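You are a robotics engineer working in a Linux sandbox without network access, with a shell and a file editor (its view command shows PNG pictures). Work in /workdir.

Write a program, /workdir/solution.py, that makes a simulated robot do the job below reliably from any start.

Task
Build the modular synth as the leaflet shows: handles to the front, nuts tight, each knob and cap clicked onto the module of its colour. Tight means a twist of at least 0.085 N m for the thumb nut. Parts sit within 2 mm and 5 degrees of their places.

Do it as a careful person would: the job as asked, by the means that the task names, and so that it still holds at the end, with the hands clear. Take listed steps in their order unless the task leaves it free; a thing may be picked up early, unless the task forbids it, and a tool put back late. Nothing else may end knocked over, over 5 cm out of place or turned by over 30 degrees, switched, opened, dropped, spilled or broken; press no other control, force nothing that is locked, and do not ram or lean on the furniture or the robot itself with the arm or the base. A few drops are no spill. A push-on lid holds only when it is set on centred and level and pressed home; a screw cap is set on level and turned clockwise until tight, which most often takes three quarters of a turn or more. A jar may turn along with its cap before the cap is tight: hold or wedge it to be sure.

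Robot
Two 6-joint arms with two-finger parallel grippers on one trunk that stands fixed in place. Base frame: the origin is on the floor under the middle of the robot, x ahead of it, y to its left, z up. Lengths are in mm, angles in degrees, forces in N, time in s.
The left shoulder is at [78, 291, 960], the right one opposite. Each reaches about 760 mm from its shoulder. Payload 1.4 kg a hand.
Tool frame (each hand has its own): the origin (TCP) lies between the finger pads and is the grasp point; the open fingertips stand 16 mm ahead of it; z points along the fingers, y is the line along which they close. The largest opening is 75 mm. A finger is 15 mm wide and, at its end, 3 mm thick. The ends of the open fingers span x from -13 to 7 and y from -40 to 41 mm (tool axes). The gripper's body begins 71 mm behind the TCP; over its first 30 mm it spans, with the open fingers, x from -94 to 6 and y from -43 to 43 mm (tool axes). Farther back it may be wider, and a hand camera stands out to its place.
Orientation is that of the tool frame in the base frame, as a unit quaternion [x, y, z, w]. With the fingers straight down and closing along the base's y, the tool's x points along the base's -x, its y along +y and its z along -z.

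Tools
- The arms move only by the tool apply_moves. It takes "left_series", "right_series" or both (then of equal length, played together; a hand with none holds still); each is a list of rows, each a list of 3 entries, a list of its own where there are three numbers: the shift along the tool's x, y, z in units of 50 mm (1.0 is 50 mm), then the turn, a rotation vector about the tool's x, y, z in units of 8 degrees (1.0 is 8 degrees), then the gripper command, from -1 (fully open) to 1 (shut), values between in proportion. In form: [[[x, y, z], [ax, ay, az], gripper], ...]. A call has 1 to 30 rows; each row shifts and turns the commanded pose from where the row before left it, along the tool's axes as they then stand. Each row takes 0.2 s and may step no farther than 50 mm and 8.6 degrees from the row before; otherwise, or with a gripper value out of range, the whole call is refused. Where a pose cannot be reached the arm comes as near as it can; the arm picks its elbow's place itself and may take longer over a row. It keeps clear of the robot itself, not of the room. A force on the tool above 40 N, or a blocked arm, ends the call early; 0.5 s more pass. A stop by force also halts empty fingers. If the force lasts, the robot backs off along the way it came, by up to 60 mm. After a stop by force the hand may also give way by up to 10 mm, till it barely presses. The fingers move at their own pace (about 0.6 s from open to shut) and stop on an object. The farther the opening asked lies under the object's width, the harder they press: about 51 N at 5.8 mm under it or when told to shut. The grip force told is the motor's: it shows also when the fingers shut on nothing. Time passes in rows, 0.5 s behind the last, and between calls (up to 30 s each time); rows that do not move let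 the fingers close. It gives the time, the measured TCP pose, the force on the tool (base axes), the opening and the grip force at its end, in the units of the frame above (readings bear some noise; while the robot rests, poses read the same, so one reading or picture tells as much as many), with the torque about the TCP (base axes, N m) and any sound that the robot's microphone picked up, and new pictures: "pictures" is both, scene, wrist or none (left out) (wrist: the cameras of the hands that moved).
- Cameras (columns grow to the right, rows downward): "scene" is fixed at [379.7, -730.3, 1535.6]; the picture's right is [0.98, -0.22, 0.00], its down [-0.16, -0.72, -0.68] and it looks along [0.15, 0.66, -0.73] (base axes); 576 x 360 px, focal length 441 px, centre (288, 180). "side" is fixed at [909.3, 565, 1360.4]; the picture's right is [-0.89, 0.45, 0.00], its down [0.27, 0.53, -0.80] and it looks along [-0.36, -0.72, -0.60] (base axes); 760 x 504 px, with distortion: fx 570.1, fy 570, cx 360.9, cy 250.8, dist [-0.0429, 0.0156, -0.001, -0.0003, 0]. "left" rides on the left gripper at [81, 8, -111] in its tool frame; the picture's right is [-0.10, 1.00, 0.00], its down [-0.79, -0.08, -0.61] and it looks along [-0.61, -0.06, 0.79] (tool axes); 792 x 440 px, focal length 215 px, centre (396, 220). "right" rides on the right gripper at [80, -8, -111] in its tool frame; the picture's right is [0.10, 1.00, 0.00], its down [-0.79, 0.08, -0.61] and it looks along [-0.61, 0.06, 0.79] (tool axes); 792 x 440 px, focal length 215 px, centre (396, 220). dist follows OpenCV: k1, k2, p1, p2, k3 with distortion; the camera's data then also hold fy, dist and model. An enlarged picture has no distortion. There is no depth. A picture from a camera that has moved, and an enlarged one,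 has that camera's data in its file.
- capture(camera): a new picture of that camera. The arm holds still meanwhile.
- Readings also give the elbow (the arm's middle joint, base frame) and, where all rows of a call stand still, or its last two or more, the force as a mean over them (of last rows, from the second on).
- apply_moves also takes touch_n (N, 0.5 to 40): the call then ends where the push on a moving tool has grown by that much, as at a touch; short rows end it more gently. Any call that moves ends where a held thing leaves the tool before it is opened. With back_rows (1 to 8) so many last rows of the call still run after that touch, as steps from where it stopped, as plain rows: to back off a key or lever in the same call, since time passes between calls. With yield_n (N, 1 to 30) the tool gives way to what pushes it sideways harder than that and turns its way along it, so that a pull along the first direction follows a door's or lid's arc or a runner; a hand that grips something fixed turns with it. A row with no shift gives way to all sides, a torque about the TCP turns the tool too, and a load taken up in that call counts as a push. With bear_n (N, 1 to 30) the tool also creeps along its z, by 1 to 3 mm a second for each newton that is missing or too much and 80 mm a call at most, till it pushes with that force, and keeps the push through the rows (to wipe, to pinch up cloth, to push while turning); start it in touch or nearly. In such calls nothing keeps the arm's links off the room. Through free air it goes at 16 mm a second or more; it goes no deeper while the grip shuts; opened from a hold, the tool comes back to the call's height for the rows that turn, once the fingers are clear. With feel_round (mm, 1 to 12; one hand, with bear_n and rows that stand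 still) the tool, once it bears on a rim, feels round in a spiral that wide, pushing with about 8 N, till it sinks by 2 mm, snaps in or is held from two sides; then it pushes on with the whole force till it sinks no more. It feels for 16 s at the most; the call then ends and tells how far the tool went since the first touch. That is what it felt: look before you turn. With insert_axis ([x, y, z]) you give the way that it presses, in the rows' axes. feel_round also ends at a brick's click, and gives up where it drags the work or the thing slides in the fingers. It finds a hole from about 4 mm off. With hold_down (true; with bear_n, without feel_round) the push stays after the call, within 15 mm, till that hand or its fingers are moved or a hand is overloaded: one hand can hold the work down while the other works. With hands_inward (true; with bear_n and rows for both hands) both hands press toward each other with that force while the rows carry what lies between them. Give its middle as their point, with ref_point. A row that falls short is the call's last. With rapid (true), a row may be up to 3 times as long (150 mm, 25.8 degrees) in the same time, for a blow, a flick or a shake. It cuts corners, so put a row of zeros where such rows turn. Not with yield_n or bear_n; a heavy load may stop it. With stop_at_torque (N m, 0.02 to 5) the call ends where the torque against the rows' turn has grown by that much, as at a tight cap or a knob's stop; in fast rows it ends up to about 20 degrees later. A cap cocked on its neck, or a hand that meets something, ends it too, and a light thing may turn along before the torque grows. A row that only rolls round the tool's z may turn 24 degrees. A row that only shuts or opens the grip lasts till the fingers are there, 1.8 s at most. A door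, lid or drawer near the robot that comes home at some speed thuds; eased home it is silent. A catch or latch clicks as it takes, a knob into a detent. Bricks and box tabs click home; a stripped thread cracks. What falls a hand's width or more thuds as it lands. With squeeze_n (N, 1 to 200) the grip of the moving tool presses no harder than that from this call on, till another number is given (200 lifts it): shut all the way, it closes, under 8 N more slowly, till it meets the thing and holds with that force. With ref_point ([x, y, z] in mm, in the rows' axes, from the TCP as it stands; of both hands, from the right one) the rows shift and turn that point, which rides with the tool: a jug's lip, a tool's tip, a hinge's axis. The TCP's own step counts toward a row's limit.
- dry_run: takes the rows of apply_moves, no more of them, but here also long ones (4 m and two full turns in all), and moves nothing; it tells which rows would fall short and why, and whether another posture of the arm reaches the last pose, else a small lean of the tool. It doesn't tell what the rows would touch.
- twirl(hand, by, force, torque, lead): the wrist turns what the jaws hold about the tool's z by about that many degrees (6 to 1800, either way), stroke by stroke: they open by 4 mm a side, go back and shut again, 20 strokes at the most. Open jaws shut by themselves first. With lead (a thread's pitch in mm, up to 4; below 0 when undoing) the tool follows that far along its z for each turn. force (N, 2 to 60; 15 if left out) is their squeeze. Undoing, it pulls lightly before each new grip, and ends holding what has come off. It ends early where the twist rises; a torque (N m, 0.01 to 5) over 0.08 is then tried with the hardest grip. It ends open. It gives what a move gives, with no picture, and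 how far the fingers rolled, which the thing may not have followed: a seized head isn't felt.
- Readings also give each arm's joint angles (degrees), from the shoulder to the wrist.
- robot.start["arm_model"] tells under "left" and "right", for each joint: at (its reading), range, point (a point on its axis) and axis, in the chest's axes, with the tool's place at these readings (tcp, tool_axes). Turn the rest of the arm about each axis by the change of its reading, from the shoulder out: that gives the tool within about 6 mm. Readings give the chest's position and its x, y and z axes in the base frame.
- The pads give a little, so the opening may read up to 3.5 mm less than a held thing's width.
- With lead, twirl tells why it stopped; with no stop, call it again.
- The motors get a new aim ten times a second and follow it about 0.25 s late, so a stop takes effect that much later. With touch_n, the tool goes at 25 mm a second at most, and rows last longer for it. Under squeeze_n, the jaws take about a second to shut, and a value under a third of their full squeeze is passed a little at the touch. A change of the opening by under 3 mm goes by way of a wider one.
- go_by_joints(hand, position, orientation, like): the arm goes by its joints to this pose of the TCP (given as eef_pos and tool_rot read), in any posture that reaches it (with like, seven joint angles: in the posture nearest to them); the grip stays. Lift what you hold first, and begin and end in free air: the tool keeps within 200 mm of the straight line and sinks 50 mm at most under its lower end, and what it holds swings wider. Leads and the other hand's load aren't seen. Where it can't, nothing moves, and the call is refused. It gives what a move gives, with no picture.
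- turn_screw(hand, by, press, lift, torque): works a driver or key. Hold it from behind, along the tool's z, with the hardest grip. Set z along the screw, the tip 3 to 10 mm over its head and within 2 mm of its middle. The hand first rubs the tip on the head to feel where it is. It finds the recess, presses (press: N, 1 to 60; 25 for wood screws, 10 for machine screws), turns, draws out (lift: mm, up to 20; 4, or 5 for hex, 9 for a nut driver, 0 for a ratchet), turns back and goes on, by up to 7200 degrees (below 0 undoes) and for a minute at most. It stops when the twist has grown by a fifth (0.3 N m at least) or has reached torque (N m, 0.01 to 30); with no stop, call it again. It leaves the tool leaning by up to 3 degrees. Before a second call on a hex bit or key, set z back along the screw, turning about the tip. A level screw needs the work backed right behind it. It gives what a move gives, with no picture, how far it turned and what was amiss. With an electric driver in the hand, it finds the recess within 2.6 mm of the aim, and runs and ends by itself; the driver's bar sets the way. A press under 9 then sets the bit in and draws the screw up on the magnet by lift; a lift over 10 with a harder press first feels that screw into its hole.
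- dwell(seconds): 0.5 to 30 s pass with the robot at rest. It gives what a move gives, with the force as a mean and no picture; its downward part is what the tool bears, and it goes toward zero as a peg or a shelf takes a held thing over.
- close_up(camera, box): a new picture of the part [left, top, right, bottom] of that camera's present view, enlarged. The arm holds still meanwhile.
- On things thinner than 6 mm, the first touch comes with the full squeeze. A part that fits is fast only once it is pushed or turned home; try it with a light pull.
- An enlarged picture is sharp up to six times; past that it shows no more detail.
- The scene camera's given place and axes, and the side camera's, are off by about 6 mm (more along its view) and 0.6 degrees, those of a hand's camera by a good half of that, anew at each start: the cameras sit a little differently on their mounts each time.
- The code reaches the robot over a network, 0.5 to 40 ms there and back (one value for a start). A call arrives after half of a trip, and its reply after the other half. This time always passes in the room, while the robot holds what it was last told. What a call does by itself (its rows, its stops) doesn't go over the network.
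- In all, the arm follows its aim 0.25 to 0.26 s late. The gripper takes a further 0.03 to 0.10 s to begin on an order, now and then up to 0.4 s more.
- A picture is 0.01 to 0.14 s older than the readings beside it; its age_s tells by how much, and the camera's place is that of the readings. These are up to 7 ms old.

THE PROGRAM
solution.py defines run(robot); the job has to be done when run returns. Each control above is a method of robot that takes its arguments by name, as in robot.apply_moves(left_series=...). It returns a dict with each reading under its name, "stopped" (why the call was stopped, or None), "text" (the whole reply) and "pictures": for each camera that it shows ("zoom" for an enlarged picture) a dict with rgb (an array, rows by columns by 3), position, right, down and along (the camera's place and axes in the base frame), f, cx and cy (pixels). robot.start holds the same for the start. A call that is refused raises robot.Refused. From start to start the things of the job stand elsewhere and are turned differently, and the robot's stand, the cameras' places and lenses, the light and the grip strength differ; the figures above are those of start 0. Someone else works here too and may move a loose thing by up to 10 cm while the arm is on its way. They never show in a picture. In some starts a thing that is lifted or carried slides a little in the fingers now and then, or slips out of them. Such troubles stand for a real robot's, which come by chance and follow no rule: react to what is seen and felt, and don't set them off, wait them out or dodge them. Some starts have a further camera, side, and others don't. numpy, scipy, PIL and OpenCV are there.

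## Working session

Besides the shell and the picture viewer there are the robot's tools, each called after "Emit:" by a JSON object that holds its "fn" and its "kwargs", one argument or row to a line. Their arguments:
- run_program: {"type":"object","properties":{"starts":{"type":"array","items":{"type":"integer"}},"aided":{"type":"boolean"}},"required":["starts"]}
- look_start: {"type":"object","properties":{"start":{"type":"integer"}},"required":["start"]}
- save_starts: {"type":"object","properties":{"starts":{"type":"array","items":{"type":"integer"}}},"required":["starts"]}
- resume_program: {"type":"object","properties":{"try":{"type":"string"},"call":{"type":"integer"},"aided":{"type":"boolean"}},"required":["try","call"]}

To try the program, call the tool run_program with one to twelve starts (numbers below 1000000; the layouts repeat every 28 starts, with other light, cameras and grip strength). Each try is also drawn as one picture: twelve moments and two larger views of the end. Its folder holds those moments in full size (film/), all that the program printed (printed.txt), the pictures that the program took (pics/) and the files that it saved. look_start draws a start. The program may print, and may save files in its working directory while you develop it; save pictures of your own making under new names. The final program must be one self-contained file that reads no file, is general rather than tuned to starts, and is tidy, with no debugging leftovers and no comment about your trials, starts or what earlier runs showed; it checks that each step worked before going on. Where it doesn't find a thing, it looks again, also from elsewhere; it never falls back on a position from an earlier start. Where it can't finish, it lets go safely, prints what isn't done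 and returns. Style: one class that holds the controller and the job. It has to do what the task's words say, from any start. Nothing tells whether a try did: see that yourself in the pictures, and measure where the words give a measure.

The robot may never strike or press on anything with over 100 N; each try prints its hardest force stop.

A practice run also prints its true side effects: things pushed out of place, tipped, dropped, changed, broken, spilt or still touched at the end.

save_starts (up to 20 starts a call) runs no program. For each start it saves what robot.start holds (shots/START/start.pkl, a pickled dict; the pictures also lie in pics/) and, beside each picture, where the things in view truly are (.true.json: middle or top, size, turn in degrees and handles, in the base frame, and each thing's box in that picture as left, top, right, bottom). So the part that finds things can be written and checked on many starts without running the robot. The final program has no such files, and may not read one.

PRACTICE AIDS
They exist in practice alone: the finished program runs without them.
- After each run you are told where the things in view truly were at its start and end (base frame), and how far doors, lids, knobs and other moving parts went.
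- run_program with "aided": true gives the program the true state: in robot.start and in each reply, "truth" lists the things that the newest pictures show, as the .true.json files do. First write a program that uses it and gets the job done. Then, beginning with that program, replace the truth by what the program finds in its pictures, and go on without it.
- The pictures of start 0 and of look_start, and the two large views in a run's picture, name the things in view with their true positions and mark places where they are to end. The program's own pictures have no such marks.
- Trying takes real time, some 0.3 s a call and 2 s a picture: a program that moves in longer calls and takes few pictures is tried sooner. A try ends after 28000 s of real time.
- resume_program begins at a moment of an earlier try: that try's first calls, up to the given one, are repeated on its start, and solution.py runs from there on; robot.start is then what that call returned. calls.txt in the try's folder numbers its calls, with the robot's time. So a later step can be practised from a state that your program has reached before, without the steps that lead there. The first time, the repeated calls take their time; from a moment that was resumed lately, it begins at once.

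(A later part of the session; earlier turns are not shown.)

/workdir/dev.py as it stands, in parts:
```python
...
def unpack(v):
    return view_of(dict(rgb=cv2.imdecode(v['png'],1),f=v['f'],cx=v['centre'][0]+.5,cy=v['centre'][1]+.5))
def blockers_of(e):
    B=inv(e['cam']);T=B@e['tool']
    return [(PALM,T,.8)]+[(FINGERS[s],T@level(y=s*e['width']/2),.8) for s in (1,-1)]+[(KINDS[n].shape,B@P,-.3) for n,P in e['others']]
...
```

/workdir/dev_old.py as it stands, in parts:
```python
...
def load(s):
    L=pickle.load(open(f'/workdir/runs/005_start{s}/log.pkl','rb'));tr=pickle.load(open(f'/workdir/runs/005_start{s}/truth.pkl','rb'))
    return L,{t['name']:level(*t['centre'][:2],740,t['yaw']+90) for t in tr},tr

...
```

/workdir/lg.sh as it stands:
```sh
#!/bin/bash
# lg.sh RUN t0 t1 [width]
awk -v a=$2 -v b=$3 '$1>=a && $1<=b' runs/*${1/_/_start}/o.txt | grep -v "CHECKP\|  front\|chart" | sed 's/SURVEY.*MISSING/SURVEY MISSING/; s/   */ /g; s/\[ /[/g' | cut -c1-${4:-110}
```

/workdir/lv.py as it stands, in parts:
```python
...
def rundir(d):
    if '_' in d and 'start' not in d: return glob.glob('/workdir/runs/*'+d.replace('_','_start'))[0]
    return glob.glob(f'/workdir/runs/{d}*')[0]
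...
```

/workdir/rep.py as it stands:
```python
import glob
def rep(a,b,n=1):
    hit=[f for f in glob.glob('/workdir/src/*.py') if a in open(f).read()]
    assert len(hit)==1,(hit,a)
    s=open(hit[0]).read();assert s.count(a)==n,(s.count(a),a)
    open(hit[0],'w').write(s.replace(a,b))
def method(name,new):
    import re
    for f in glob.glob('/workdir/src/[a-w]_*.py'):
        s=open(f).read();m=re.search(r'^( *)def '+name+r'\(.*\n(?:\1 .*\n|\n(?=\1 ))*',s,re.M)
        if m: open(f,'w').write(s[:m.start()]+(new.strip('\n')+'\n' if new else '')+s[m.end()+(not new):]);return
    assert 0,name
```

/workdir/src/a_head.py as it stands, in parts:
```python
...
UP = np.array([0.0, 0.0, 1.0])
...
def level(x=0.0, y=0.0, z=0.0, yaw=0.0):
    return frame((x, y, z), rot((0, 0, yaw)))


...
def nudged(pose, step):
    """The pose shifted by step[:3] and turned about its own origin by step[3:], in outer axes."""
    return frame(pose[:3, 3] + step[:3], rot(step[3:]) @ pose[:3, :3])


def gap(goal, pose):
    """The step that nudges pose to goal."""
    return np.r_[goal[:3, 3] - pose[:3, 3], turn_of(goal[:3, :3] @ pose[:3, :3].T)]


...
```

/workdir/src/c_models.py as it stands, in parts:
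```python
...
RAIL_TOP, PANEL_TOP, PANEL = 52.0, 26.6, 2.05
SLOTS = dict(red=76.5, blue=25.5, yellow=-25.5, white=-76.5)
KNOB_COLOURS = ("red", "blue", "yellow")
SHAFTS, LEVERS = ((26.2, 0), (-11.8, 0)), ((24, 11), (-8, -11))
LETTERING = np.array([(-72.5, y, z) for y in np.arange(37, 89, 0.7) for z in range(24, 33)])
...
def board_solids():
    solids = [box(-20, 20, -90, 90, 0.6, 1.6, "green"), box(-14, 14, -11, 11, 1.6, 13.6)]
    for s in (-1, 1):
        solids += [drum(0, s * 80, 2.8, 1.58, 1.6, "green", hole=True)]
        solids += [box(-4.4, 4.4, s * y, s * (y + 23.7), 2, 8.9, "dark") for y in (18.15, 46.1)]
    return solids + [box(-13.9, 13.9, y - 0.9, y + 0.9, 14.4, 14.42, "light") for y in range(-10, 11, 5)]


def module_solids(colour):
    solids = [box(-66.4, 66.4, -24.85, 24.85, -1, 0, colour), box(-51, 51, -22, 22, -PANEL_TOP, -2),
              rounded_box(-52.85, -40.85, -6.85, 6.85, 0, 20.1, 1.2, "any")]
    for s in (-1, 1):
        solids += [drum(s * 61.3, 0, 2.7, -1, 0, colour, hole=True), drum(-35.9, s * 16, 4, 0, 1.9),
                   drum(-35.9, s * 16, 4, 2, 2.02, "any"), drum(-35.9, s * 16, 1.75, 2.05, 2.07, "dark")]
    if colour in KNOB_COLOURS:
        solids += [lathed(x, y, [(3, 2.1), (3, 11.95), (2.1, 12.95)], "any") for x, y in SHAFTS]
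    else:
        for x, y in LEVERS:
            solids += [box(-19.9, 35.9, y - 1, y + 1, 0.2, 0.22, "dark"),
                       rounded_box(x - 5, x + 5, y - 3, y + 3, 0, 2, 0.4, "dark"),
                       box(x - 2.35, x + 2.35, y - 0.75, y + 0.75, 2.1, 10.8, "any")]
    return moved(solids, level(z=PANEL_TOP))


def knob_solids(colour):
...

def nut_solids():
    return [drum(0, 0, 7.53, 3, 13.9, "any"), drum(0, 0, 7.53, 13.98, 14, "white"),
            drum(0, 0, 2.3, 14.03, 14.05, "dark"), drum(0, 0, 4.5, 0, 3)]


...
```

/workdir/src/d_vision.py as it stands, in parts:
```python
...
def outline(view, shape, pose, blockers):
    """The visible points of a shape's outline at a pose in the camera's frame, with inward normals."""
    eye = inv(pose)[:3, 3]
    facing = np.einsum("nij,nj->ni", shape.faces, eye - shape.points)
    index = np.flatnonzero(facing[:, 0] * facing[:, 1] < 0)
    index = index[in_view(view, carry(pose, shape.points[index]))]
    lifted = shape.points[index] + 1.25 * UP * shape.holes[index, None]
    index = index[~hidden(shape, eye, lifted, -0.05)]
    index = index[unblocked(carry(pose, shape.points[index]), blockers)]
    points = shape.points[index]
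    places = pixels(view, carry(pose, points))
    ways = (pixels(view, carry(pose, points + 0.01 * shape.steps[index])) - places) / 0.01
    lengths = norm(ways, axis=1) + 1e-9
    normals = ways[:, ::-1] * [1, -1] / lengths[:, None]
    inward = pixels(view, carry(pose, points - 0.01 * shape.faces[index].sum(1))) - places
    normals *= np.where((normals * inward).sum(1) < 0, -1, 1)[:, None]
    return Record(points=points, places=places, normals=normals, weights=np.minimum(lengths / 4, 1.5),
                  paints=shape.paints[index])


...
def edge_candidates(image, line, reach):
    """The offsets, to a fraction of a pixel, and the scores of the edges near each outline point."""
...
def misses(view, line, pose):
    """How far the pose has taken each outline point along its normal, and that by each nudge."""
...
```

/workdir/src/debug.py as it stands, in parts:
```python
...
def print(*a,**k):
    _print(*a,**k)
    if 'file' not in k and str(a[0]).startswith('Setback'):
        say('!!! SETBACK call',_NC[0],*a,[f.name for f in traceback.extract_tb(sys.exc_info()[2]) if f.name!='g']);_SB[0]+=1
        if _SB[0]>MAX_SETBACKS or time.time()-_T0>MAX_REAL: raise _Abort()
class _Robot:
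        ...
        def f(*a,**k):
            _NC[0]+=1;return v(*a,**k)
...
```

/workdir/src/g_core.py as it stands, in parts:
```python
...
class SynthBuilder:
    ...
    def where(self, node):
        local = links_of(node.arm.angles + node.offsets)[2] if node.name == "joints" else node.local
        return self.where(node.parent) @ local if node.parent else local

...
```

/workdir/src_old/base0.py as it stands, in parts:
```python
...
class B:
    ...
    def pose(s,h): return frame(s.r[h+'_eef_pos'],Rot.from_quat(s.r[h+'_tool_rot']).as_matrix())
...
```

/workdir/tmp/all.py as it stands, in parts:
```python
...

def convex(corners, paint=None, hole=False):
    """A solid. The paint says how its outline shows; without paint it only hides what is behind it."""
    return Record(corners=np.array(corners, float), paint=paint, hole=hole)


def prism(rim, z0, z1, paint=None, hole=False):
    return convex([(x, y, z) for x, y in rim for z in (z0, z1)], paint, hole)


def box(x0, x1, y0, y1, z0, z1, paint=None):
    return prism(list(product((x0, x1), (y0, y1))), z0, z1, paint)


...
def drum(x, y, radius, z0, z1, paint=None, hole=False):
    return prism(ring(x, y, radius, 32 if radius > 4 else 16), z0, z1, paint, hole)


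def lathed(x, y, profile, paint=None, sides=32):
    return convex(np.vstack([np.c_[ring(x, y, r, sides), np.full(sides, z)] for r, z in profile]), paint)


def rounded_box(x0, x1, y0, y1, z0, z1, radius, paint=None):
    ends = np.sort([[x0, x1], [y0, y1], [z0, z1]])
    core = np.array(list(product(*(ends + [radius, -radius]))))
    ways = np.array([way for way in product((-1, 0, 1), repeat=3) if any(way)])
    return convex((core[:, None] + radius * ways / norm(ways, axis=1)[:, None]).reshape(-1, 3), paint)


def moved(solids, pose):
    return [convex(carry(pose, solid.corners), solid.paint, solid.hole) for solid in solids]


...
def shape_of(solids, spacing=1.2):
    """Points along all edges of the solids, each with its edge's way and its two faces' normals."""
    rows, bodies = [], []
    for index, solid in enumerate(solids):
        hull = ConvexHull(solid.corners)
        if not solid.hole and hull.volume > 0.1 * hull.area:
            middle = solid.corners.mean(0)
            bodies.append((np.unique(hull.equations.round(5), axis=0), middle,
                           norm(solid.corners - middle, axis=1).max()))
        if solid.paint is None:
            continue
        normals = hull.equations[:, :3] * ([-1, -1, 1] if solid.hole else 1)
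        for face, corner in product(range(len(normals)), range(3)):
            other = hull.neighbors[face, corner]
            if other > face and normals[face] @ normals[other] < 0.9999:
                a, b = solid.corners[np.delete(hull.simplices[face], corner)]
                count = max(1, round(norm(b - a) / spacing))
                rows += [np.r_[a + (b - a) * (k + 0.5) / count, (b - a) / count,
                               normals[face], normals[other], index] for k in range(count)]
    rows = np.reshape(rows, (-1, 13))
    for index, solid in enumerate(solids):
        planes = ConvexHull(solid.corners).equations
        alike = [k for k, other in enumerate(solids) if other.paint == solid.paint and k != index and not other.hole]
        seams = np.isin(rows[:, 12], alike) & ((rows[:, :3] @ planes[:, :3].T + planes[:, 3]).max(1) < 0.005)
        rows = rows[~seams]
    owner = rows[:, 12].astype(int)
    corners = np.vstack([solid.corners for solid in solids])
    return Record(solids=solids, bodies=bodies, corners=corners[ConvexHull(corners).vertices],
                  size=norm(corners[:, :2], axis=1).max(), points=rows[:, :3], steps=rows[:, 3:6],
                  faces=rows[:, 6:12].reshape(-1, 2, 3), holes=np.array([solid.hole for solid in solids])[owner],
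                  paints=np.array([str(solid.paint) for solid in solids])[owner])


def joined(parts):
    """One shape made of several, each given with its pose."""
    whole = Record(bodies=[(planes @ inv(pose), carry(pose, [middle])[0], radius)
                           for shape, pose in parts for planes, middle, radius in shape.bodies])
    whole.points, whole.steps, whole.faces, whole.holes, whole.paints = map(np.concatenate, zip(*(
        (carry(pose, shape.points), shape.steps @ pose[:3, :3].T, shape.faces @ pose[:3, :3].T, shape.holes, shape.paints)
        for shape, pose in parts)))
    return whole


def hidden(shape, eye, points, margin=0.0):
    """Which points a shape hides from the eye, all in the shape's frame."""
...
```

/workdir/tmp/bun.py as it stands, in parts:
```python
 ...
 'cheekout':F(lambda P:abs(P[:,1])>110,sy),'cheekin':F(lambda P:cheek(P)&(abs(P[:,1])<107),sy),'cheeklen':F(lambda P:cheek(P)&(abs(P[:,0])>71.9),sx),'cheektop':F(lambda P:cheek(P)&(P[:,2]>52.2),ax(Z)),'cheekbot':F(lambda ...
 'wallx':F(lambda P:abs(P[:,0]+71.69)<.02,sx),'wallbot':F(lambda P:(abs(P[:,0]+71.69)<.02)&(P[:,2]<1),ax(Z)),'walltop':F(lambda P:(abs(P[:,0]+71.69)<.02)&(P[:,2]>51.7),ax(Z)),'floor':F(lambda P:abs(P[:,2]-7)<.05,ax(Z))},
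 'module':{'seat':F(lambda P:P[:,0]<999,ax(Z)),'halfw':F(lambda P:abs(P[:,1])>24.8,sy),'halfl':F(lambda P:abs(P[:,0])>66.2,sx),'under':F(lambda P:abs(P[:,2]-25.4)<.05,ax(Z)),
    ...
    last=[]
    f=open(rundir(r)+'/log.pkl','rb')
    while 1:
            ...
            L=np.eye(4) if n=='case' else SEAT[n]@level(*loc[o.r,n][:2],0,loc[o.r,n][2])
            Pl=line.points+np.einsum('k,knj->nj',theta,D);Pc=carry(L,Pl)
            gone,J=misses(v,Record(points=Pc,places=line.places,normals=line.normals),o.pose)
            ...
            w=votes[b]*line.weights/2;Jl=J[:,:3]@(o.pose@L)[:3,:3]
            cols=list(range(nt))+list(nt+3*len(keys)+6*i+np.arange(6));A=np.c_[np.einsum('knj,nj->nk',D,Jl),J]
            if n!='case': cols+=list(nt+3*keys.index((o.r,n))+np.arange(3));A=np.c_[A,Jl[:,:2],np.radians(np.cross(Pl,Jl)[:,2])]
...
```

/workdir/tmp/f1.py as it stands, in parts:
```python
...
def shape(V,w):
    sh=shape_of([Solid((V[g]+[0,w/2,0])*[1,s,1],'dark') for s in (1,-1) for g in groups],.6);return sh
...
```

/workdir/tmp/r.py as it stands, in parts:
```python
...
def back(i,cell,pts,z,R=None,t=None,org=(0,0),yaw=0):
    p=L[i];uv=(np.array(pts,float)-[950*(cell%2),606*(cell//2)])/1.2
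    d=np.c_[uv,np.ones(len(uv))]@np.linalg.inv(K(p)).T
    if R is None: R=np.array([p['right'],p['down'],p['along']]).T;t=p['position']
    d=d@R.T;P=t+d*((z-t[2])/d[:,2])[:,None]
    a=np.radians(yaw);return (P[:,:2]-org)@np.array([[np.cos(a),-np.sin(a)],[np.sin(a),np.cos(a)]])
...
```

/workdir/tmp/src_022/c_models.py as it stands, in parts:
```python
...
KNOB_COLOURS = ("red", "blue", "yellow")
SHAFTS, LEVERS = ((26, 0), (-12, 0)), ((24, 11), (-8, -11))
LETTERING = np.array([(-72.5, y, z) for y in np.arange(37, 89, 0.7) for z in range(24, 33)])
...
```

```bash
cd /workdir; ./lg.sh 023_32 985 1165 200 | grep -v "#" | sed 's/F \[.*Tz/Tz/' | cut -c1-150; ./lg.sh 023_32 895 915; ./lg.sh 023_32 1590 1602;  ./lg.sh 023_32 315 336
```

```text
986 stroke 0.06 [-9.7 -3.9 -0.4] w 14.3 z 3.1 case [399.1 -44.2 -7.5] r [466. -30. 816.] h110 l12 Tz -0.05 w 25.8 elb 58.0
994 stroke 0.09 [5.2 5.7 5.3] w 13.5 z 2.9 case [399.2 -44.3 -7.5] r [464. -30. 815.] h112 l12 Tz -0.05 w 26.4 elb 58.0
1001 stroke 0.08 [5. 5.3 1.7] w 13.6 z 2.6 case [399.2 -44.4 -7.4] r [465. -30. 815.] h111 l12 Tz -0.02 w 25.5 elb 57.0
1008 stroke 0.05 [-9.5 -3.8 -0.2] w 13.9 z 2.3 case [399.2 -44.3 -7.6] r [465. -30. 814.] h111 l12 Tz -0.03 w 26.0 elb 58.0
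1016 stroke 0.04 [4.1 4.9 1.7] w 13.5 z 2.0 case [399.2 -44.4 -7.4] r [465. -31. 814.] h113 l12 Tz -0.03 w 26.4 elb 58.0
1024 stroke 0.04 [-9. -3.7 -0.4] w 13.4 z 1.7 case [399.4 -44.3 -7.4] r [466. -30. 813.] h110 l12 Tz -0.01 w 26.7 elb 58.0
1032 stroke 0.04 [6.3 4.2 4.5] w 13.3 z 1.4 case [399.3 -44.4 -7.3] r [463. -30. 812.] h111 l12 Tz -0.03 w 26.3 elb 59.0
1036 STOPPED stopped in row 14 (right hand): the held thing left the tool; the commanded pose is now the measured one
1036 !!! SETBACK call 899 Setback: the right arm was stopped: stopped in row 14 (right hand): the held thing left the tool; the commanded pose is now 
1044 SURVEY MISSING [] z 740.9
1044 === MOUNT nut [61.25 25.5 ]
1044 STROKES right 11 [464. -28. 816.] h113 l13
1060 misfit [0.5 0.6]
1068 stroke 0.08 [6.2 3.2 4.5] w 13.3 z 0.7 case [399.5 -44.1 -7.5] r [463. -29. 815.] h110 l13 Tz -0.01 w 25.6 elb 58.0
1076 stroke 0.05 [-7.5 -3.8 0.5] w 13.5 z 0.7 case [399.3 -44.2 -7.5] r [462. -29. 815.] h110 l12 Tz -0.04 w 26.0 elb 59.0
1083 stroke 0.11 [-2.2 -2. 2. ] w 13.9 z 0.7 case [399.1 -44.2 -7.5] r [462. -30. 814.] h111 l12 Tz -0.07 w 25.6 elb 59.0
1090 stroke 0.11 [-8.3 -3.4 0.6] w 13.3 z 0.6 case [399.1 -44.3 -7.4] r [462. -29. 815.] h111 l12 Tz 0.01 w 25.7 elb 58.0
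1098 stroke 0.12 [-6.6 -3.1 0. ] w 13.8 z 0.7 case [399.1 -44.3 -7.3] r [462. -29. 815.] h111 l12 Tz -0.01 w 25.8 elb 59.0
1105 stroke 0.11 [-3.7 -1.7 1.1] w 13.6 z 0.7 case [399.1 -44.3 -7.2] r [464. -29. 815.] h111 l12 Tz -0.03 w 25.5 elb 58.0
1112 stroke 0.09 [1.8 0.5 1.5] w 13.8 z 0.7 case [399.1 -44.3 -7.1] r [462. -29. 815.] h111 l12 Tz -0.01 w 25.9 elb 59.0
1120 stroke 0.1 [4.7 1.6 4. ] w 13.8 z 0.6 case [399. -44.4 -7. ] r [462. -28. 816.] h111 l12 Tz -0.02 w 25.8 elb 58.0
1127 stroke 0.12 [1.8 2.5 2. ] w 13.7 z 0.6 case [399. -44.6 -6.9] r [463. -28. 814.] h111 l12 Tz 0.0 w 25.9 elb 59.0
1134 stroke 0.11 [3.5 1.9 2.1] w 14.1 z 0.7 case [399. -44.6 -6.8] r [462. -27. 815.] h111 l12 Tz -0.05 w 25.9 elb 59.0
1141 stroke 0.14 [-7.1 -3.8 0.2] w 14.0 z 0.6 case [398.9 -44.7 -6.7] r [462. -28. 814.] h111 l12 Tz -0.02 w 26.1 elb 59.0
1149 stroke 0.14 [-7.4 -4. 0.5] w 13.8 z 0.5 case [399. -44.9 -6.7] r [462. -28. 815.] h111 l12 Tz -0.02 w 25.9 elb 59.0
1156 stroke 0.12 [-5.1 -1.5 0.7] w 13.9 z 0.6 case [398.9 -45. -6.6] r [464. -29. 814.] h111 l12 Tz -0.02 w 25.6 elb 58.0
1161 STOPPED stopped in row 14 (right hand): the held thing left the tool; the commanded pose is now the measured one
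1161 !!! SETBACK call 967 Setback: the right arm was stopped: stopped in row 14 (right hand): the held thing left the tool; the commanded pose is now 
897 STROKES right 11 [463. -27. 819.] h112 l12
912 #332 r nut BAD sh 0.67 n 148 sur 1.3 d [2. -2.5 0.5 0.2 0.2 -0.2]
912 #333 r nut BAD sh 0.67 n 148 sur 1.0 d [2. -2.5 0.5 0.1 0.1 -0.2]
912 #334 r nut BAD sh 0.67 n 126 sur 0.5 d [2. -2.4 0.5 0.2 -0. -1.4]
912 #335 r case sh 0.85 n 3421 sur 0.5 d [1.5 -2.4 0.5 -0.1 -0.1 0.3]
912 #336 r nut sh 0.68 n 149 sur 0.7 d [0.5 -0.6 0. 0.3 0.3 0. ]
1590 #474 r blue module sh 0.82 n 416 sur 1.9 d [0. -0.1 1.1 0.7 -0.1 0. ]
1591 #475 r blue module sh 0.83 n 419 sur 1.6 d [0.3 0.1 0.6 0.6 -0.1 -0. ]
1591 #476 r blue knob sh 0.81 n 139 sur 0.4 d [0. -0.1 0. -0.2 -0.3 -0. ]
1596 HEARD snap
1596 lowered -1.1 [-0.3 -0.2] r [425. -23. 815.] h37 l12 F [3.8, 3.2, 7.7] Tz -0.01 w 17.6 elb 76.0
1596 #477 r blue module sh 0.92 n 1101 sur 2.3 d [-0. 0.1 -1.9 -0.3 -0.3 -0. ]
1596 #478 r blue knob sh 0.68 n 116 sur 0.7 d [0.2 0.3 -0.2 0.4 -0.1 -0. ]
1596 misfit [0.1 0.3]
1602 #479 r blue module sh 0.87 n 422 sur 2.7 d [-0.3 -0.1 2.6 0.6 0. 0. ]
1602 #480 r blue knob BAD sh 0.56 n 121 sur 0.7 d [0. 0.6 -0.4 -0.4 0.1 0. ]
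1602 #481 r blue knob BAD sh 0.42 n 100 sur 4.6 d [-11.4 -5.7 13.7 2.6 7.3 0.1]
1602 !!! SETBACK call 1247 Setback: the blue knob is not on its seat. ['attempt', 'mount', 'inspect']
1602 ABORT
1602 END calls 1247 real 2378
315 #170 l case sh 0.86 n 4208 sur 1.6 d [0.2 -0.4 1.5 -0.1 -0.1 -0.1]
315 #171 l yellow module sh 0.96 n 477 sur 1.6 d [-1. -0. 0.5 -0. 0.2 -0.4]
315 misfit [0.7 0. ]
315 misfit [0.7 0. ]
315 === MOUNT white module [0. -76.5]
315 PLAN white module [528. -241.] 0.1 right [480. -243. 788.] h1 l12 rest None
327 #172 r white module BAD sh 0.16 n 85 sur 6.4 d [6. -10.6 1.2 0.2 -0.1 0.9]
327 #173 r white module BAD sh 0.24 n 108 sur 7.1 d [17.1 -10.2 1.3 0.3 0.4 0.9]
327 #174 r white module BAD sh 0.31 n 168 sur 6.3 d [35.2 -9.6 2.2 0.2 -2.4 0.8]
327 !!! SETBACK call 398 Setback: the white module is not seen where it was expected. ['attempt', 'mount', 'fe
335 #175 wide right
335 #176 r white module sh 0.95 n 610 sur 0.4 d [-1.8 0.4 1.5 0.1 -0.1 2.2]
335 #177 r white module BAD sh 0.65 n 385 sur 0.4 d [-1.9 0.4 1.4 0.1 -0. 2.2]
335 SURVEY MISSING [] z 740.5
335 === MOUNT white module [0. -76.5]
335 PLAN white module [592. -250.] 0.1 right [544. -252. 788.] h2 l12 rest None
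```

```bash
cd /workdir; python lv.py 023_32 3 0.66 332 332r 478 478r 480 480r
```

```text
(no output)
```

View /workdir/tmp/a.png

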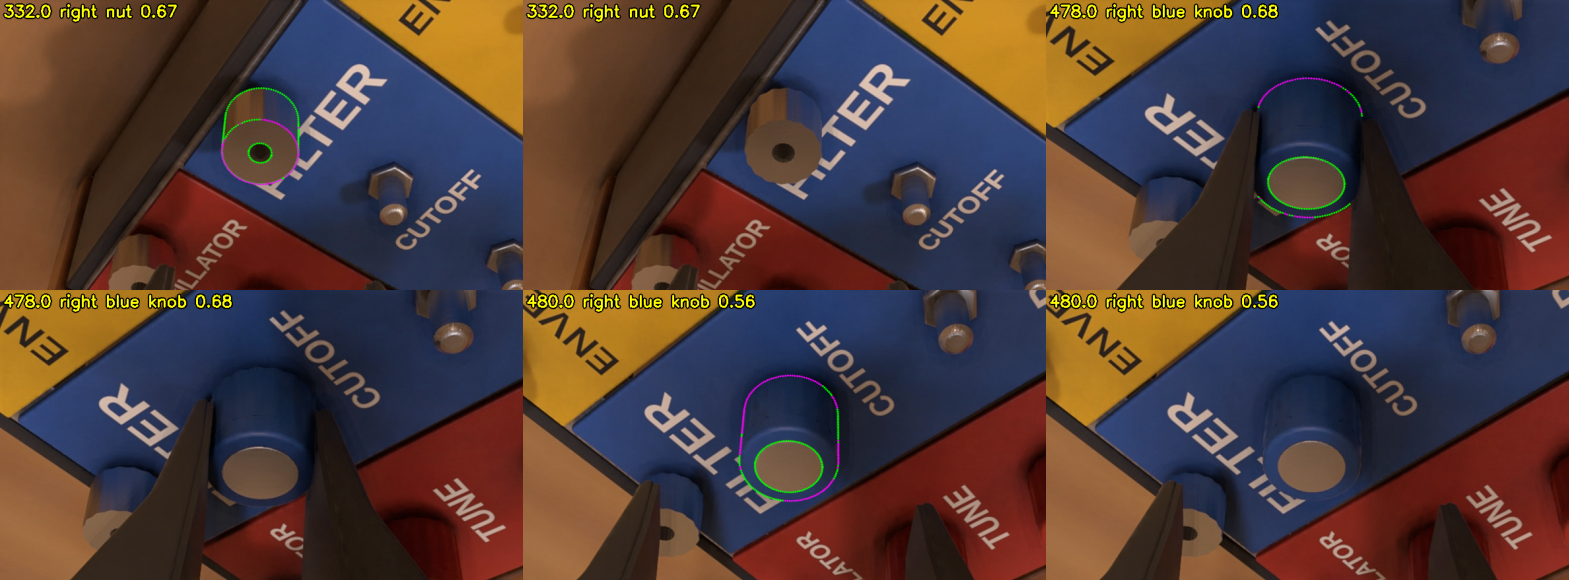

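```bash
cd /workdir; ./lg.sh 023_29 262 312; ./lg.sh 023_29 392 446
```

```text
263 #157 l yellow module sh 0.93 n 490 sur 1.3 d [-0.2 1. 1.1 0.1 -0.3 0.1]
265 #158 l yellow module sh 0.94 n 508 sur 1.2 d [-0.7 0.6 0.3 0.1 -0.2 0.1]
266 #159 l yellow module sh 0.94 n 475 sur 1.4 d [-0.5 0.5 0.8 0.2 -0.1 0.1]
267 #160 l yellow module sh 0.93 n 484 sur 0.9 d [0.1 0.4 0.3 0.2 -0. -0.1]
268 #161 l yellow module sh 0.89 n 411 sur 1.6 d [-0.7 -0.5 -0.7 0.1 0. -0. ]
270 #162 l yellow module sh 0.88 n 406 sur 1.0 d [-0.1 -0.1 0.6 0.1 -0.1 0.1]
271 #163 l yellow module sh 0.89 n 383 sur 1.3 d [0.1 -0.1 0.8 0.1 -0.1 -0.1]
272 grasped yellow module l [647. 272. 787.] h2 l32 F [10.3, -0.3, 0.0] Tz -0.04 w 13.5 elb 53.0
272 in hand [-0.5 0.5 -0.5 -0.1 0. 0.2]
273 #164 l yellow module sh 0.89 n 333 sur 0.8 d [0.1 0.3 0.7 0. -0.2 -0.3]
277 #165 l case sh 0.79 n 3407 sur 1.3 d [0.9 1.9 0.2 0.1 -0.2 0.2]
277 #166 l yellow module sh 0.90 n 363 sur 0.2 d [-0.1 0. -0. 0. 0. 0. ]
280 #167 l case sh 0.84 n 3438 sur 1.8 d [-0.8 -1.1 -0.2 0.1 0. 0. ]
283 #168 l case sh 0.79 n 3084 sur 1.1 d [-0.2 -0.7 0.5 0.1 -0.1 0. ]
285 #169 l case sh 0.80 n 2925 sur 2.4 d [0.3 -0.5 1.4 -0. -0.3 0. ]
286 #170 l case sh 0.80 n 3059 sur 1.2 d [-0. -0.2 0.6 -0. -0.2 -0. ]
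286 #171 l yellow module sh 0.89 n 360 sur 0.2 d [0. -0. 0.1 -0.1 -0. 0. ]
292 lowered 4.9 [-0.4 0.8] l [469. 30. 819.] h13 l32 F [-3.3, -3.4, 10.0] Tz 0.1 w 13.5 elb 83.0
292 #172 l case sh 0.81 n 2830 sur 2.6 d [0.3 2. -1.7 0.1 0.1 0.3]
292 #173 l yellow module sh 0.90 n 360 sur 3.5 d [0.8 0.5 1. 0.3 -1.1 0.3]
292 misfit [0.5 8.5]
296 #174 l case sh 0.83 n 3424 sur 2.8 d [0.4 -1.2 2.1 -0. -0.2 -0.3]
298 #175 l case sh 0.80 n 3132 sur 2.9 d [-0.4 1.4 -1.6 0.1 0.1 0.1]
300 #176 l case sh 0.79 n 3006 sur 1.3 d [0.7 0.8 -0.4 0.1 -0. 0. ]
302 #177 l case sh 0.80 n 3027 sur 1.1 d [0.4 0.6 -0.5 0.1 -0. 0.2]
304 #178 l case sh 0.79 n 2983 sur 1.0 d [0.4 0.5 -0.1 0.1 -0. 0.1]
304 #179 l yellow module BAD sh 0.71 n 287 sur 6.6 d [1.2 0.4 2.2 0.4 -2.2 0.4]
304 #180 l yellow module sh 0.90 n 340 sur 2.9 d [3.4 0.8 3.9 0.8 -4.4 0.2]
311 lowered 4.2 [-5.2 -1.5] l [465. 29. 818.] h12 l25 F [-2.2, -4.3, 9.1] Tz 0.03 w 13.3 elb 77.0
311 #181 l case sh 0.81 n 2785 sur 0.5 d [0.3 -0.1 -0.2 0. -0.1 -0.1]
311 #182 l yellow module BAD sh 0.49 n 198 sur 3.4 d [-2.1 -0.5 2.1 0. -0.4 -0.1]
311 #183 l yellow module BAD sh 0.53 n 202 sur 1.5 d [-0.6 -0.3 2.8 0. -1.8 -0.5]
311 #184 l yellow module BAD sh 0.45 n 182 sur 1.4 d [3.3 -0.8 6.4 -1.6 -7.2 -0.8]
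311 !!! SETBACK call 420 Setback: the yellow module is not seen where it was expected. ['attempt', 'mount', 'i
392 #208 r white module sh 0.97 n 631 sur 1.5 d [-0.9 0. 0.7 -0.1 -0.3 0.1]
393 #209 r white module sh 0.91 n 524 sur 2.0 d [-0.3 -0. 1.4 -0.1 -0.3 0. ]
394 grasped white module r [623. -92. 787.] h-3 l32 F [6.8, 2.6, -0.7] Tz 0.03 w 13.7 elb 41.0
394 in hand [0.7 0.8 -0. 0.1 -0. -0.2]
396 #210 r white module sh 0.87 n 310 sur 1.1 d [-0.1 0.6 0.9 -0.1 -0.1 -0.2]
401 #211 r case sh 0.77 n 3802 sur 0.8 d [1.4 0.4 -0.2 0.1 -0.1 0.1]
401 #212 r white module sh 0.88 n 340 sur 1.5 d [0.3 0.1 0.5 0.2 -0.5 0. ]
404 #213 r case sh 0.78 n 3714 sur 1.8 d [0.2 0.2 -1.5 -0.1 -0. -0. ]
406 #214 r case sh 0.77 n 3698 sur 0.8 d [0.3 0.4 0. 0.1 -0.1 0. ]
408 #215 r case sh 0.77 n 3663 sur 1.4 d [-0.3 0.1 -0.9 0.1 0. 0.1]
408 #216 r white module sh 0.89 n 341 sur 1.4 d [-0.5 -0.1 -0.3 -0.1 0.5 -0. ]
413 lowered 4.7 [-0.4 -0.3] r [481. -20. 818.] h13 l32 F [-2.5, 0.0, 9.5] Tz -0.07 w 13.7 elb 87.0
413 #217 r case sh 0.75 n 3346 sur 1.9 d [0.3 -0.1 -1.9 -0. 0.1 0.1]
413 #218 r white module sh 0.90 n 346 sur 4.2 d [1. 0.3 1.2 0.4 -1.4 -0. ]
413 misfit [0.4 8.8]
417 #219 r case sh 0.77 n 3662 sur 2.7 d [0.8 0.8 2.1 0.1 -0.3 -0.1]
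419 #220 r case sh 0.77 n 3666 sur 2.8 d [-1.1 0.1 -1.7 0. 0.1 0.1]
419 #221 r white module sh 0.89 n 337 sur 0.4 d [0.1 0.1 0.1 0.1 -0.1 -0. ]
422 lowered 7.4 [0.2 -0.3] r [482. -20. 821.] h12 l31 F [-2.9, -1.7, 7.0] Tz -0.02 w 13.8 elb 85.0
422 #222 r case sh 0.76 n 3437 sur 1.8 d [0.6 -0.4 -1.3 -0.1 0.2 -0.1]
422 #223 r white module sh 0.88 n 332 sur 1.1 d [0.3 0. 0.3 0.1 -0.4 -0. ]
422 misfit [0.3 9.3]
426 #224 r case sh 0.75 n 3603 sur 2.0 d [0.5 1. 1.5 0.1 -0.1 0. ]
429 #225 r case sh 0.78 n 3708 sur 3.6 d [0.3 -1.4 -2.2 0. 0.1 -0.1]
431 #226 r case sh 0.78 n 3575 sur 1.4 d [0.1 0.9 0.5 0. -0. 0.1]
432 #227 r case sh 0.77 n 3563 sur 2.0 d [0.6 -0.1 1.1 0. -0.2 -0. ]
434 #228 r case sh 0.78 n 3663 sur 1.7 d [0.3 0.5 0.9 0.1 -0.2 -0. ]
434 #229 r white module sh 0.71 n 270 sur 3.8 d [0.8 0. 1.2 0.3 -1.3 -0.2]
440 lowered -0.3 [-1.8 -0.9] r [481. -20. 813.] h13 l29 F [-8.7, -5.6, 4.9] Tz -0.02 w 13.8 elb 83.0
440 #230 r case sh 0.77 n 3318 sur 1.9 d [-0.1 -0.6 -1.8 -0.1 0. -0.1]
440 #231 r white module BAD sh 0.75 n 255 sur 6.9 d [3.3 0.8 1.1 0.4 -1.3 0. ]
440 #232 r white module sh 0.72 n 228 sur 1.8 d [3.4 0.8 1.1 0.4 -1.4 0. ]
440 misfit [1.3 3. ]
446 #233 r case sh 0.68 n 3816 sur 1.4 d [-0.1 1. 0.8 0.1 -0.2 0.1]
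446 #234 r white module sh 0.86 n 578 sur 2.3 d [-0. 0.5 0.3 -0.3 0.4 -0.1]
446 misfit [0.7 0.1]
446 misfit [0.7 0.1]
446 === MOUNT nut [61.25 76.5 ]
446 PLAN nut [490. 199.] 1.0 left [490. 201. 760.] h90 l-8 rest None
446 PLAN nut [589. 294.] 0.7 left [588. 294. 760.] h-0 l20 rest None
446 PLAN nut [468. 238.] 0.7 left [466. 238. 760.] h-0 l20 rest None
446 PLAN nut [423. -22.] 0.7 left [421. -21. 760.] h-45 l20 rest None
```

```bash
cd /workdir; python lv.py 023_29 2 0.95 171.0 173.0 180.0 184.0r 221.0 223.0r
```

```text
(no output)
```

View /workdir/tmp/a.png

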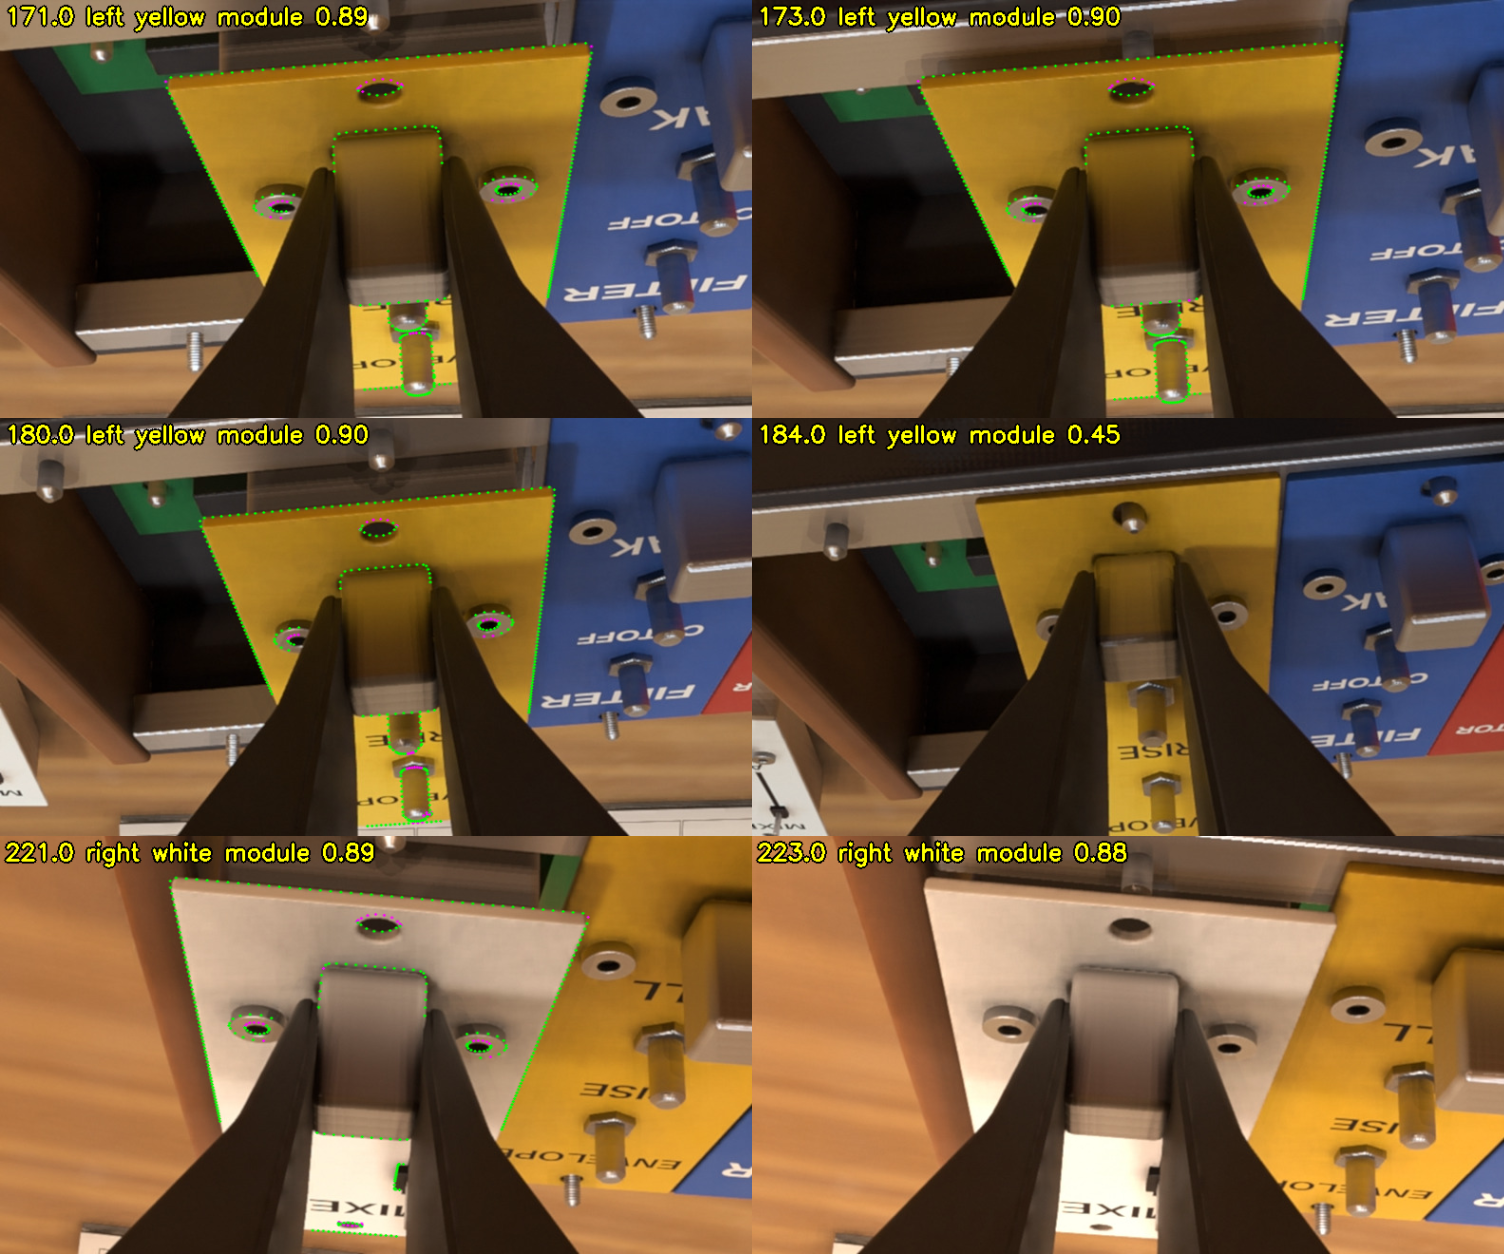

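```bash
cd /workdir; cat > tmp/bun2.py <<'EOF'
exec(open('dev.py').read())
sg=np.sign;X,Y,Z=np.eye(3)
def feats(colour):
    Fs={'under':([box(-66.4,66.4,-24.85,24.85,-1.62,-1.6,colour)],'z l w'),
        'top':([box(-66.4,66.4,-24.85,24.85,-.02,0,'any')],'l'),
        'handle':([rounded_box(-52.85,-40.85,-6.85,6.85,0,20.1,1.2,'any')],'x l w top bot')}
    for s in(-1,1):
        Fs[f'holetop{s}']=([drum(s*61.3,0,2.7,0,.02,'any')],'x r')
        Fs[f'jack {s}']=([drum(-35.9,s*16,4,0,2,'any')],'x y r top')
        Fs[f'jackin {s}']=([drum(-35.9,s*16,1.75,2.05,2.07,'dark')],'x y r z')
    if colour!='white':
        for k,(x,y) in enumerate(SHAFTS): Fs[f'shaft{k}']=([lathed(x,y,[(3,2.1),(3,11.95),(2.1,12.95)],'any')],'x r top bot')
    else:
        for k,(x,y) in enumerate(LEVERS):
            Fs[f'slot {k}']=([box(-19.9,35.9,y-1,y+1,.2,.22,'dark')],'x y l w z')
            Fs[f'foot{k}']=([rounded_box(x-5,x+5,y-3,y+3,0,2,.4,'dark')],'x y l w top')
            Fs[f'lever{k}']=([box(x-2.35,x+2.35,y-.75,y+.75,2.1,10.8,'any')],'x y l w top')
    return Fs,[box(-66.3,66.3,-24.75,24.75,-1.55,-.05),box(-51,51,-22,22,-PANEL_TOP,-2)]
def deriv(p,P,c,h):
    d=P-c
    return {'x':X+0*P,'y':sg(c[1])*Y+0*P,'z':Z+0*P,'l':d*X/h[0],'w':d*Y/h[1],'r':d*(X+Y)/h[0],'top':(d[:,2:]>0)*Z,'bot':(d[:,2:]<0)*Z}[p]
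names=[];M={}
for col in SLOTS:
    Fs,hid=feats(col);full=shape_of(moved(sum([f[0] for f in Fs.values()],[])+hid,level(z=PANEL_TOP)));M[col]=[]
    for n,(so,ps) in Fs.items():
        s=shape_of(moved(so,level(z=PANEL_TOP)),.8);s.bodies=full.bodies;c=(s.corners.min(0)+s.corners.max(0))/2;h=np.ptp(s.corners,axis=0)/2
        ks=[(n.split()[0],p) for p in ps.split()]
        names+=[k for k in ks if k not in names];M[col].append((s,c,h,ks,n.split()[0]))
obs=[]
for r in sys.argv[1:]:
    last=[];f=open(rundir(r)+'/log.pkl','rb')
    while 1:
        try:e=pickle.load(f)
        except Exception:break
        if 'module' not in e['name'] or not e['good']: continue
        case=[P for n,P in e['others'] if n=='case'];W=e['cam']@e['pose']
        if case and not e['held'] and W[2,3]-e['table']>15: continue
        eye=inv(e['pose'])[:3,3]
        if any(norm(eye-p)<8 and m==e['name'] for p,m in last): continue
        last.append((eye,e['name']));o=Record(pose=e['pose'],pose0=e['pose'],data=[],held=e['held'],cam=e['cam']);bl=blockers_of(e)
        for pv in e['views']:
            v=unpack(pv)
            for s,c,h,ks,n in M[e['name'].split()[0]]:
                line=outline(v,s,o.pose,bl)
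                if len(line.points): o.data.append((n,Record(f=v.f,centre=v.centre),line,*edge_candidates(v.smooth,line,14),[names.index(k) for k in ks],np.array([deriv(k[1],line.points,c,h) for k in ks])))
        obs.append(o)
nt=len(names);theta=np.zeros(nt);print(len(obs))
for it,sig in enumerate([.8,.7,.6,.5,.4,.4,.3,.3,.25,.2,.2,.15,.15,.15,.15]):
    H=np.diag(np.full(nt,1e7 if it<2 else 500.));g=-H@theta;hit={};back=[]
    for o in obs:
        Ho=np.zeros((nt+6,nt+6));go=np.zeros(nt+6)
        for n,v,line,offs,sc,idx,D in o.data:
            Pl=line.points+np.einsum('k,knj->nj',theta[idx],D)
            gone,J=misses(v,Record(points=Pl,places=line.places,normals=line.normals),o.pose)
            px=norm(J[:,:3],axis=1);ap=offs-gone[:,None];votes=sc**2*np.exp(-.5*(ap/np.maximum(sig*px,.9)[:,None])**2);b=np.arange(len(gone)),votes.argmax(1)
            w=votes[b]*line.weights/2;A=np.c_[np.einsum('knj,nj->nk',D,J[:,:3]@o.pose[:3,:3]),J];cols=idx+list(range(nt,nt+6))
            Ho[np.ix_(cols,cols)]+=A.T@(A*w[:,None]);go[cols]+=A.T@(w*ap[b]);hit[n]=hit.get(n,0)+np.array([line.weights[(abs(ap[b])<1.3)&(sc[b]>0)].sum(),line.weights.sum()])
        K=inv(Ho[nt:,nt:]+np.eye(6)*.1);B=Ho[:nt,nt:];H+=Ho[:nt,:nt]-B@K@B.T;g+=go[:nt]-B@K@go[nt:];back.append((K,B,go[nt:]))
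    d=np.linalg.solve(H,g);theta+=d
    for o,(K,B,go) in zip(obs,back): o.pose=nudged(o.pose,K@(go-B.T@d))
for n in hit: print(n,f'hit {hit[n][0]/hit[n][1]:.2f}',{k[1]:round(float(t),2) for k,t in zip(names,theta) if k[0]==n})
for held in(0,1):
    d=np.array([gap(inv(o.pose0@level(z=PANEL_TOP))@o.pose@level(z=PANEL_TOP),np.eye(4)) for o in obs if o.held==held]);print(held,len(d),d.mean(0),d.std(0))
EOF
time python tmp/bun2.py 023_29 023_32 023_33 022_30 022_3 022_28
```

```text
137
under hit 0.81 {'z': 0.06, 'l': -0.16, 'w': -0.2}
top hit 0.99 {'l': -0.19}
handle hit 0.81 {'x': -0.13, 'l': -0.11, 'w': 0.1, 'top': -0.04, 'bot': 0.2}
holetop-1 hit 0.96 {'x': 0.0, 'r': -0.04}
jack hit 0.94 {'x': -0.01, 'y': -0.04, 'r': -0.06, 'top': 0.18}
jackin hit 0.98 {'x': -0.1, 'y': -0.05, 'r': -0.1, 'z': 0.04}
holetop1 hit 0.97 {'x': -0.19, 'r': -0.06}
slot hit 1.00 {'x': -0.06, 'y': -0.05, 'l': -0.03, 'w': -0.07, 'z': 0.23}
foot0 hit 0.99 {'x': 0.02, 'y': -0.0, 'l': -0.07, 'w': -0.1, 'top': 0.01}
lever0 hit 0.94 {'x': -0.03, 'y': -0.01, 'l': -0.02, 'w': -0.01, 'top': 0.03}
foot1 hit 0.98 {'x': 0.03, 'y': -0.02, 'l': -0.08, 'w': -0.1, 'top': 0.02}
lever1 hit 0.93 {'x': -0.0, 'y': -0.04, 'l': -0.01, 'w': 0.02, 'top': 0.02}
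shaft0 hit 0.91 {'x': -0.21, 'r': -0.04, 'top': 0.04, 'bot': -0.01}
shaft1 hit 0.90 {'x': -0.17, 'r': -0.03, 'top': 0.08, 'bot': -0.03}
0 134 [-0.23  0.2   0.42 -0.05  0.09 -0.02] [0.97 0.79 0.74 0.27 0.13 0.09]
1 3 [-0.44  0.02  0.18  0.   -0.06 -0.02] [0.54 0.07 0.13 0.03 0.16 0.02]
real	0m15.315s
user	0m15.605s
sys	0m0.532s
```

```bash
cd /workdir; cat > tmp/e.py <<'EOF'
from rep import *
import re
method("convex",'''
def convex(corners, paint=None, sharp=False):
    """A solid. Its paint says how its outline shows, if at all; a sharp one also shows the edges within its outline."""
    return Record(corners=np.array(corners, float), paint=paint, sharp=sharp)
''')
rep("paint=None, hole=False):","paint=None, sharp=False):",2)
rep("paint, hole)","paint, sharp)",2)
rep("solid.paint, solid.hole)","solid.paint, solid.sharp)")
rep("if not solid.hole and hull.volume","if hull.volume")
rep("hull.equations[:, :3] * ([-1, -1, 1] if solid.hole else 1)","hull.equations[:, :3]")
rep(" and k != index and not other.hole]"," and k != index]")
rep("holes=np.array([solid.hole for","sharp=np.array([solid.sharp for")
rep("whole.holes","whole.sharp");rep("shape.holes, shape.paints","shape.sharp, shape.paints")
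rep("""shape.faces, eye - shape.points)
    index = np.flatnonzero(facing[:, 0] * facing[:, 1] < 0)
""","""shape.faces, eye - shape.points) > 0
    index = np.flatnonzero(facing.any(1) & (shape.sharp | ~facing.all(1)))
""")
rep("""    lifted = shape.points[index] + 1.25 * UP * shape.holes[index, None]
    index = index[~hidden(shape, eye, lifted, -0.05)]
""","""    index = index[~hidden(shape, eye, shape.points[index], -0.05)]
""")
rep("paints=shape.paints[index])",'paints=np.where(facing[index].all(1), "any", shape.paints[index]))')
rep('drum(0, s * 80, 2.8, 1.58, 1.6, "green", hole=True)','drum(0, s * 80, 2.8, 1.6, 1.62, "any")')
rep("((26.2, 0), (-11.8, 0))","((26, 0), (-12, 0))")
method("module_solids",'''
def module_solids(colour):
    solids = [prism(list(product((-66.23, 66.23), (-24.83, 24.83))), -1.53, 0, colour, sharp=True),
              box(-51, 51, -22, 22, -PANEL_TOP, -2), rounded_box(-52.9, -41.1, -6.95, 6.95, 0.2, 20.05, 1.2, "any")]
    for s in (-1, 1):
        solids += [drum(s * 61.25, 0, 2.66, 0, 0.02, "any"), drum(-35.95, s * 15.96, 3.94, 0, 2.18, "any", sharp=True),
                   drum(-35.95, s * 15.96, 1.65, 2.16, 2.18, "dark")]
    if colour in KNOB_COLOURS:
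        solids += [lathed(x, y, [(2.97, 2.1), (2.97, 12), (2.1, 13)], "any") for x, y in SHAFTS]
    else:
        for x, y in LEVERS:
            solids += [box(-19.93, 35.8, y - 0.93, y + 0.93, 0.42, 0.44, "dark"),
                       rounded_box(x - 4.93, x + 4.93, y - 2.9, y + 2.9, 0, 2, 0.4, "dark"),
                       box(x - 2.35, x + 2.35, y - 0.75, y + 0.75, 2.1, 10.8, "any")]
    return moved(solids, level(z=PANEL_TOP))
''')
method("nut_solids",'''
def nut_solids():
    return [drum(0, 0, 7.53, 3, 14, "any", sharp=True), drum(0, 0, 2.3, 14.03, 14.05, "dark"), drum(0, 0, 4.5, 0, 3)]
''')
s=open('/workdir/tmp/bun.py').read()
s=s.replace("54.93","55.3").replace("-67.9)","-68)").replace("71.69","71.99").replace("102.75","102.71").replace("(P[:,2]<1),","(P[:,2]<1.5),").replace("56.9","56.8").replace("60.2","60.1")
s=re.sub(r",'halfw'.*?ax\(Z\)\)\},\n 'knobmod':\{.*?\},\n","},'knobmod':{},\n",s,flags=re.S)
open('/workdir/tmp/bun3.py','w').write(s)
EOF
python tmp/e.py; time python tmp/bun3.py 023_29 023_32 023_33 022_3
```

```text
99 images
0 0.669; 1 0.786; 2 0.812; 3 0.834; 4 0.843; 5 0.852; 6 0.857; 7 0.862; 8 0.862; 9 0.863; 10 0.863; 11 0.862; 12 0.862; 13 0.862; 
{'pitch': -0.13, 'studtopF': -0.09, 'studtopR': -0.18, 'railin': -0.05, 'railout': -0.01, 'cheekout': -0.3, 'cheekin': -0.4, 'cheeklen': -0.12, 'cheektop': 0.04, 'cheekbot': 0.12, 'wallx': -0.03, 'wallbot': 2.3, 'walltop': 0.01, 'floor': -0.13, 'seat': 0.1, 'bseat': 0.2}
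('023_29', 'board') [ 0.04 -0.57 -0.08]
('023_29', 'red module') [ 0.37 -0.93 -0.06]
('023_29', 'blue module') [ 0.55 -0.44  0.  ]
('023_29', 'yellow module') [0.5  0.05 0.06]
('023_29', 'white module') [0.5  0.73 0.01]
('023_32', 'board') [0.48 0.44 0.09]
('023_32', 'red module') [ 0.46  0.07 -0.19]
('023_32', 'blue module') [ 0.03 -0.3   0.09]
('023_32', 'yellow module') [ 0.02  0.12 -0.29]
('023_32', 'white module') [ 0.44 -0.07  0.18]
('023_33', 'board') [0.38 0.37 0.04]
('023_33', 'red module') [ 0.27 -0.18 -0.25]
('023_33', 'blue module') [ 0.47 -0.3   0.25]
('023_33', 'yellow module') [ 0.47 -0.25 -0.06]
('023_33', 'white module') [0.45 0.15 0.15]
('022_3', 'board') [0.21 0.4  0.23]
('022_3', 'red module') [ 0.43 -0.3   0.09]
('022_3', 'blue module') [ 0.14  0.29 -0.13]
('022_3', 'yellow module') [ 0.49  0.21 -0.35]
('022_3', 'white module') [ 0.47  0.51 -0.12]
real	0m36.534s
user	0m36.773s
sys	0m0.563s
```

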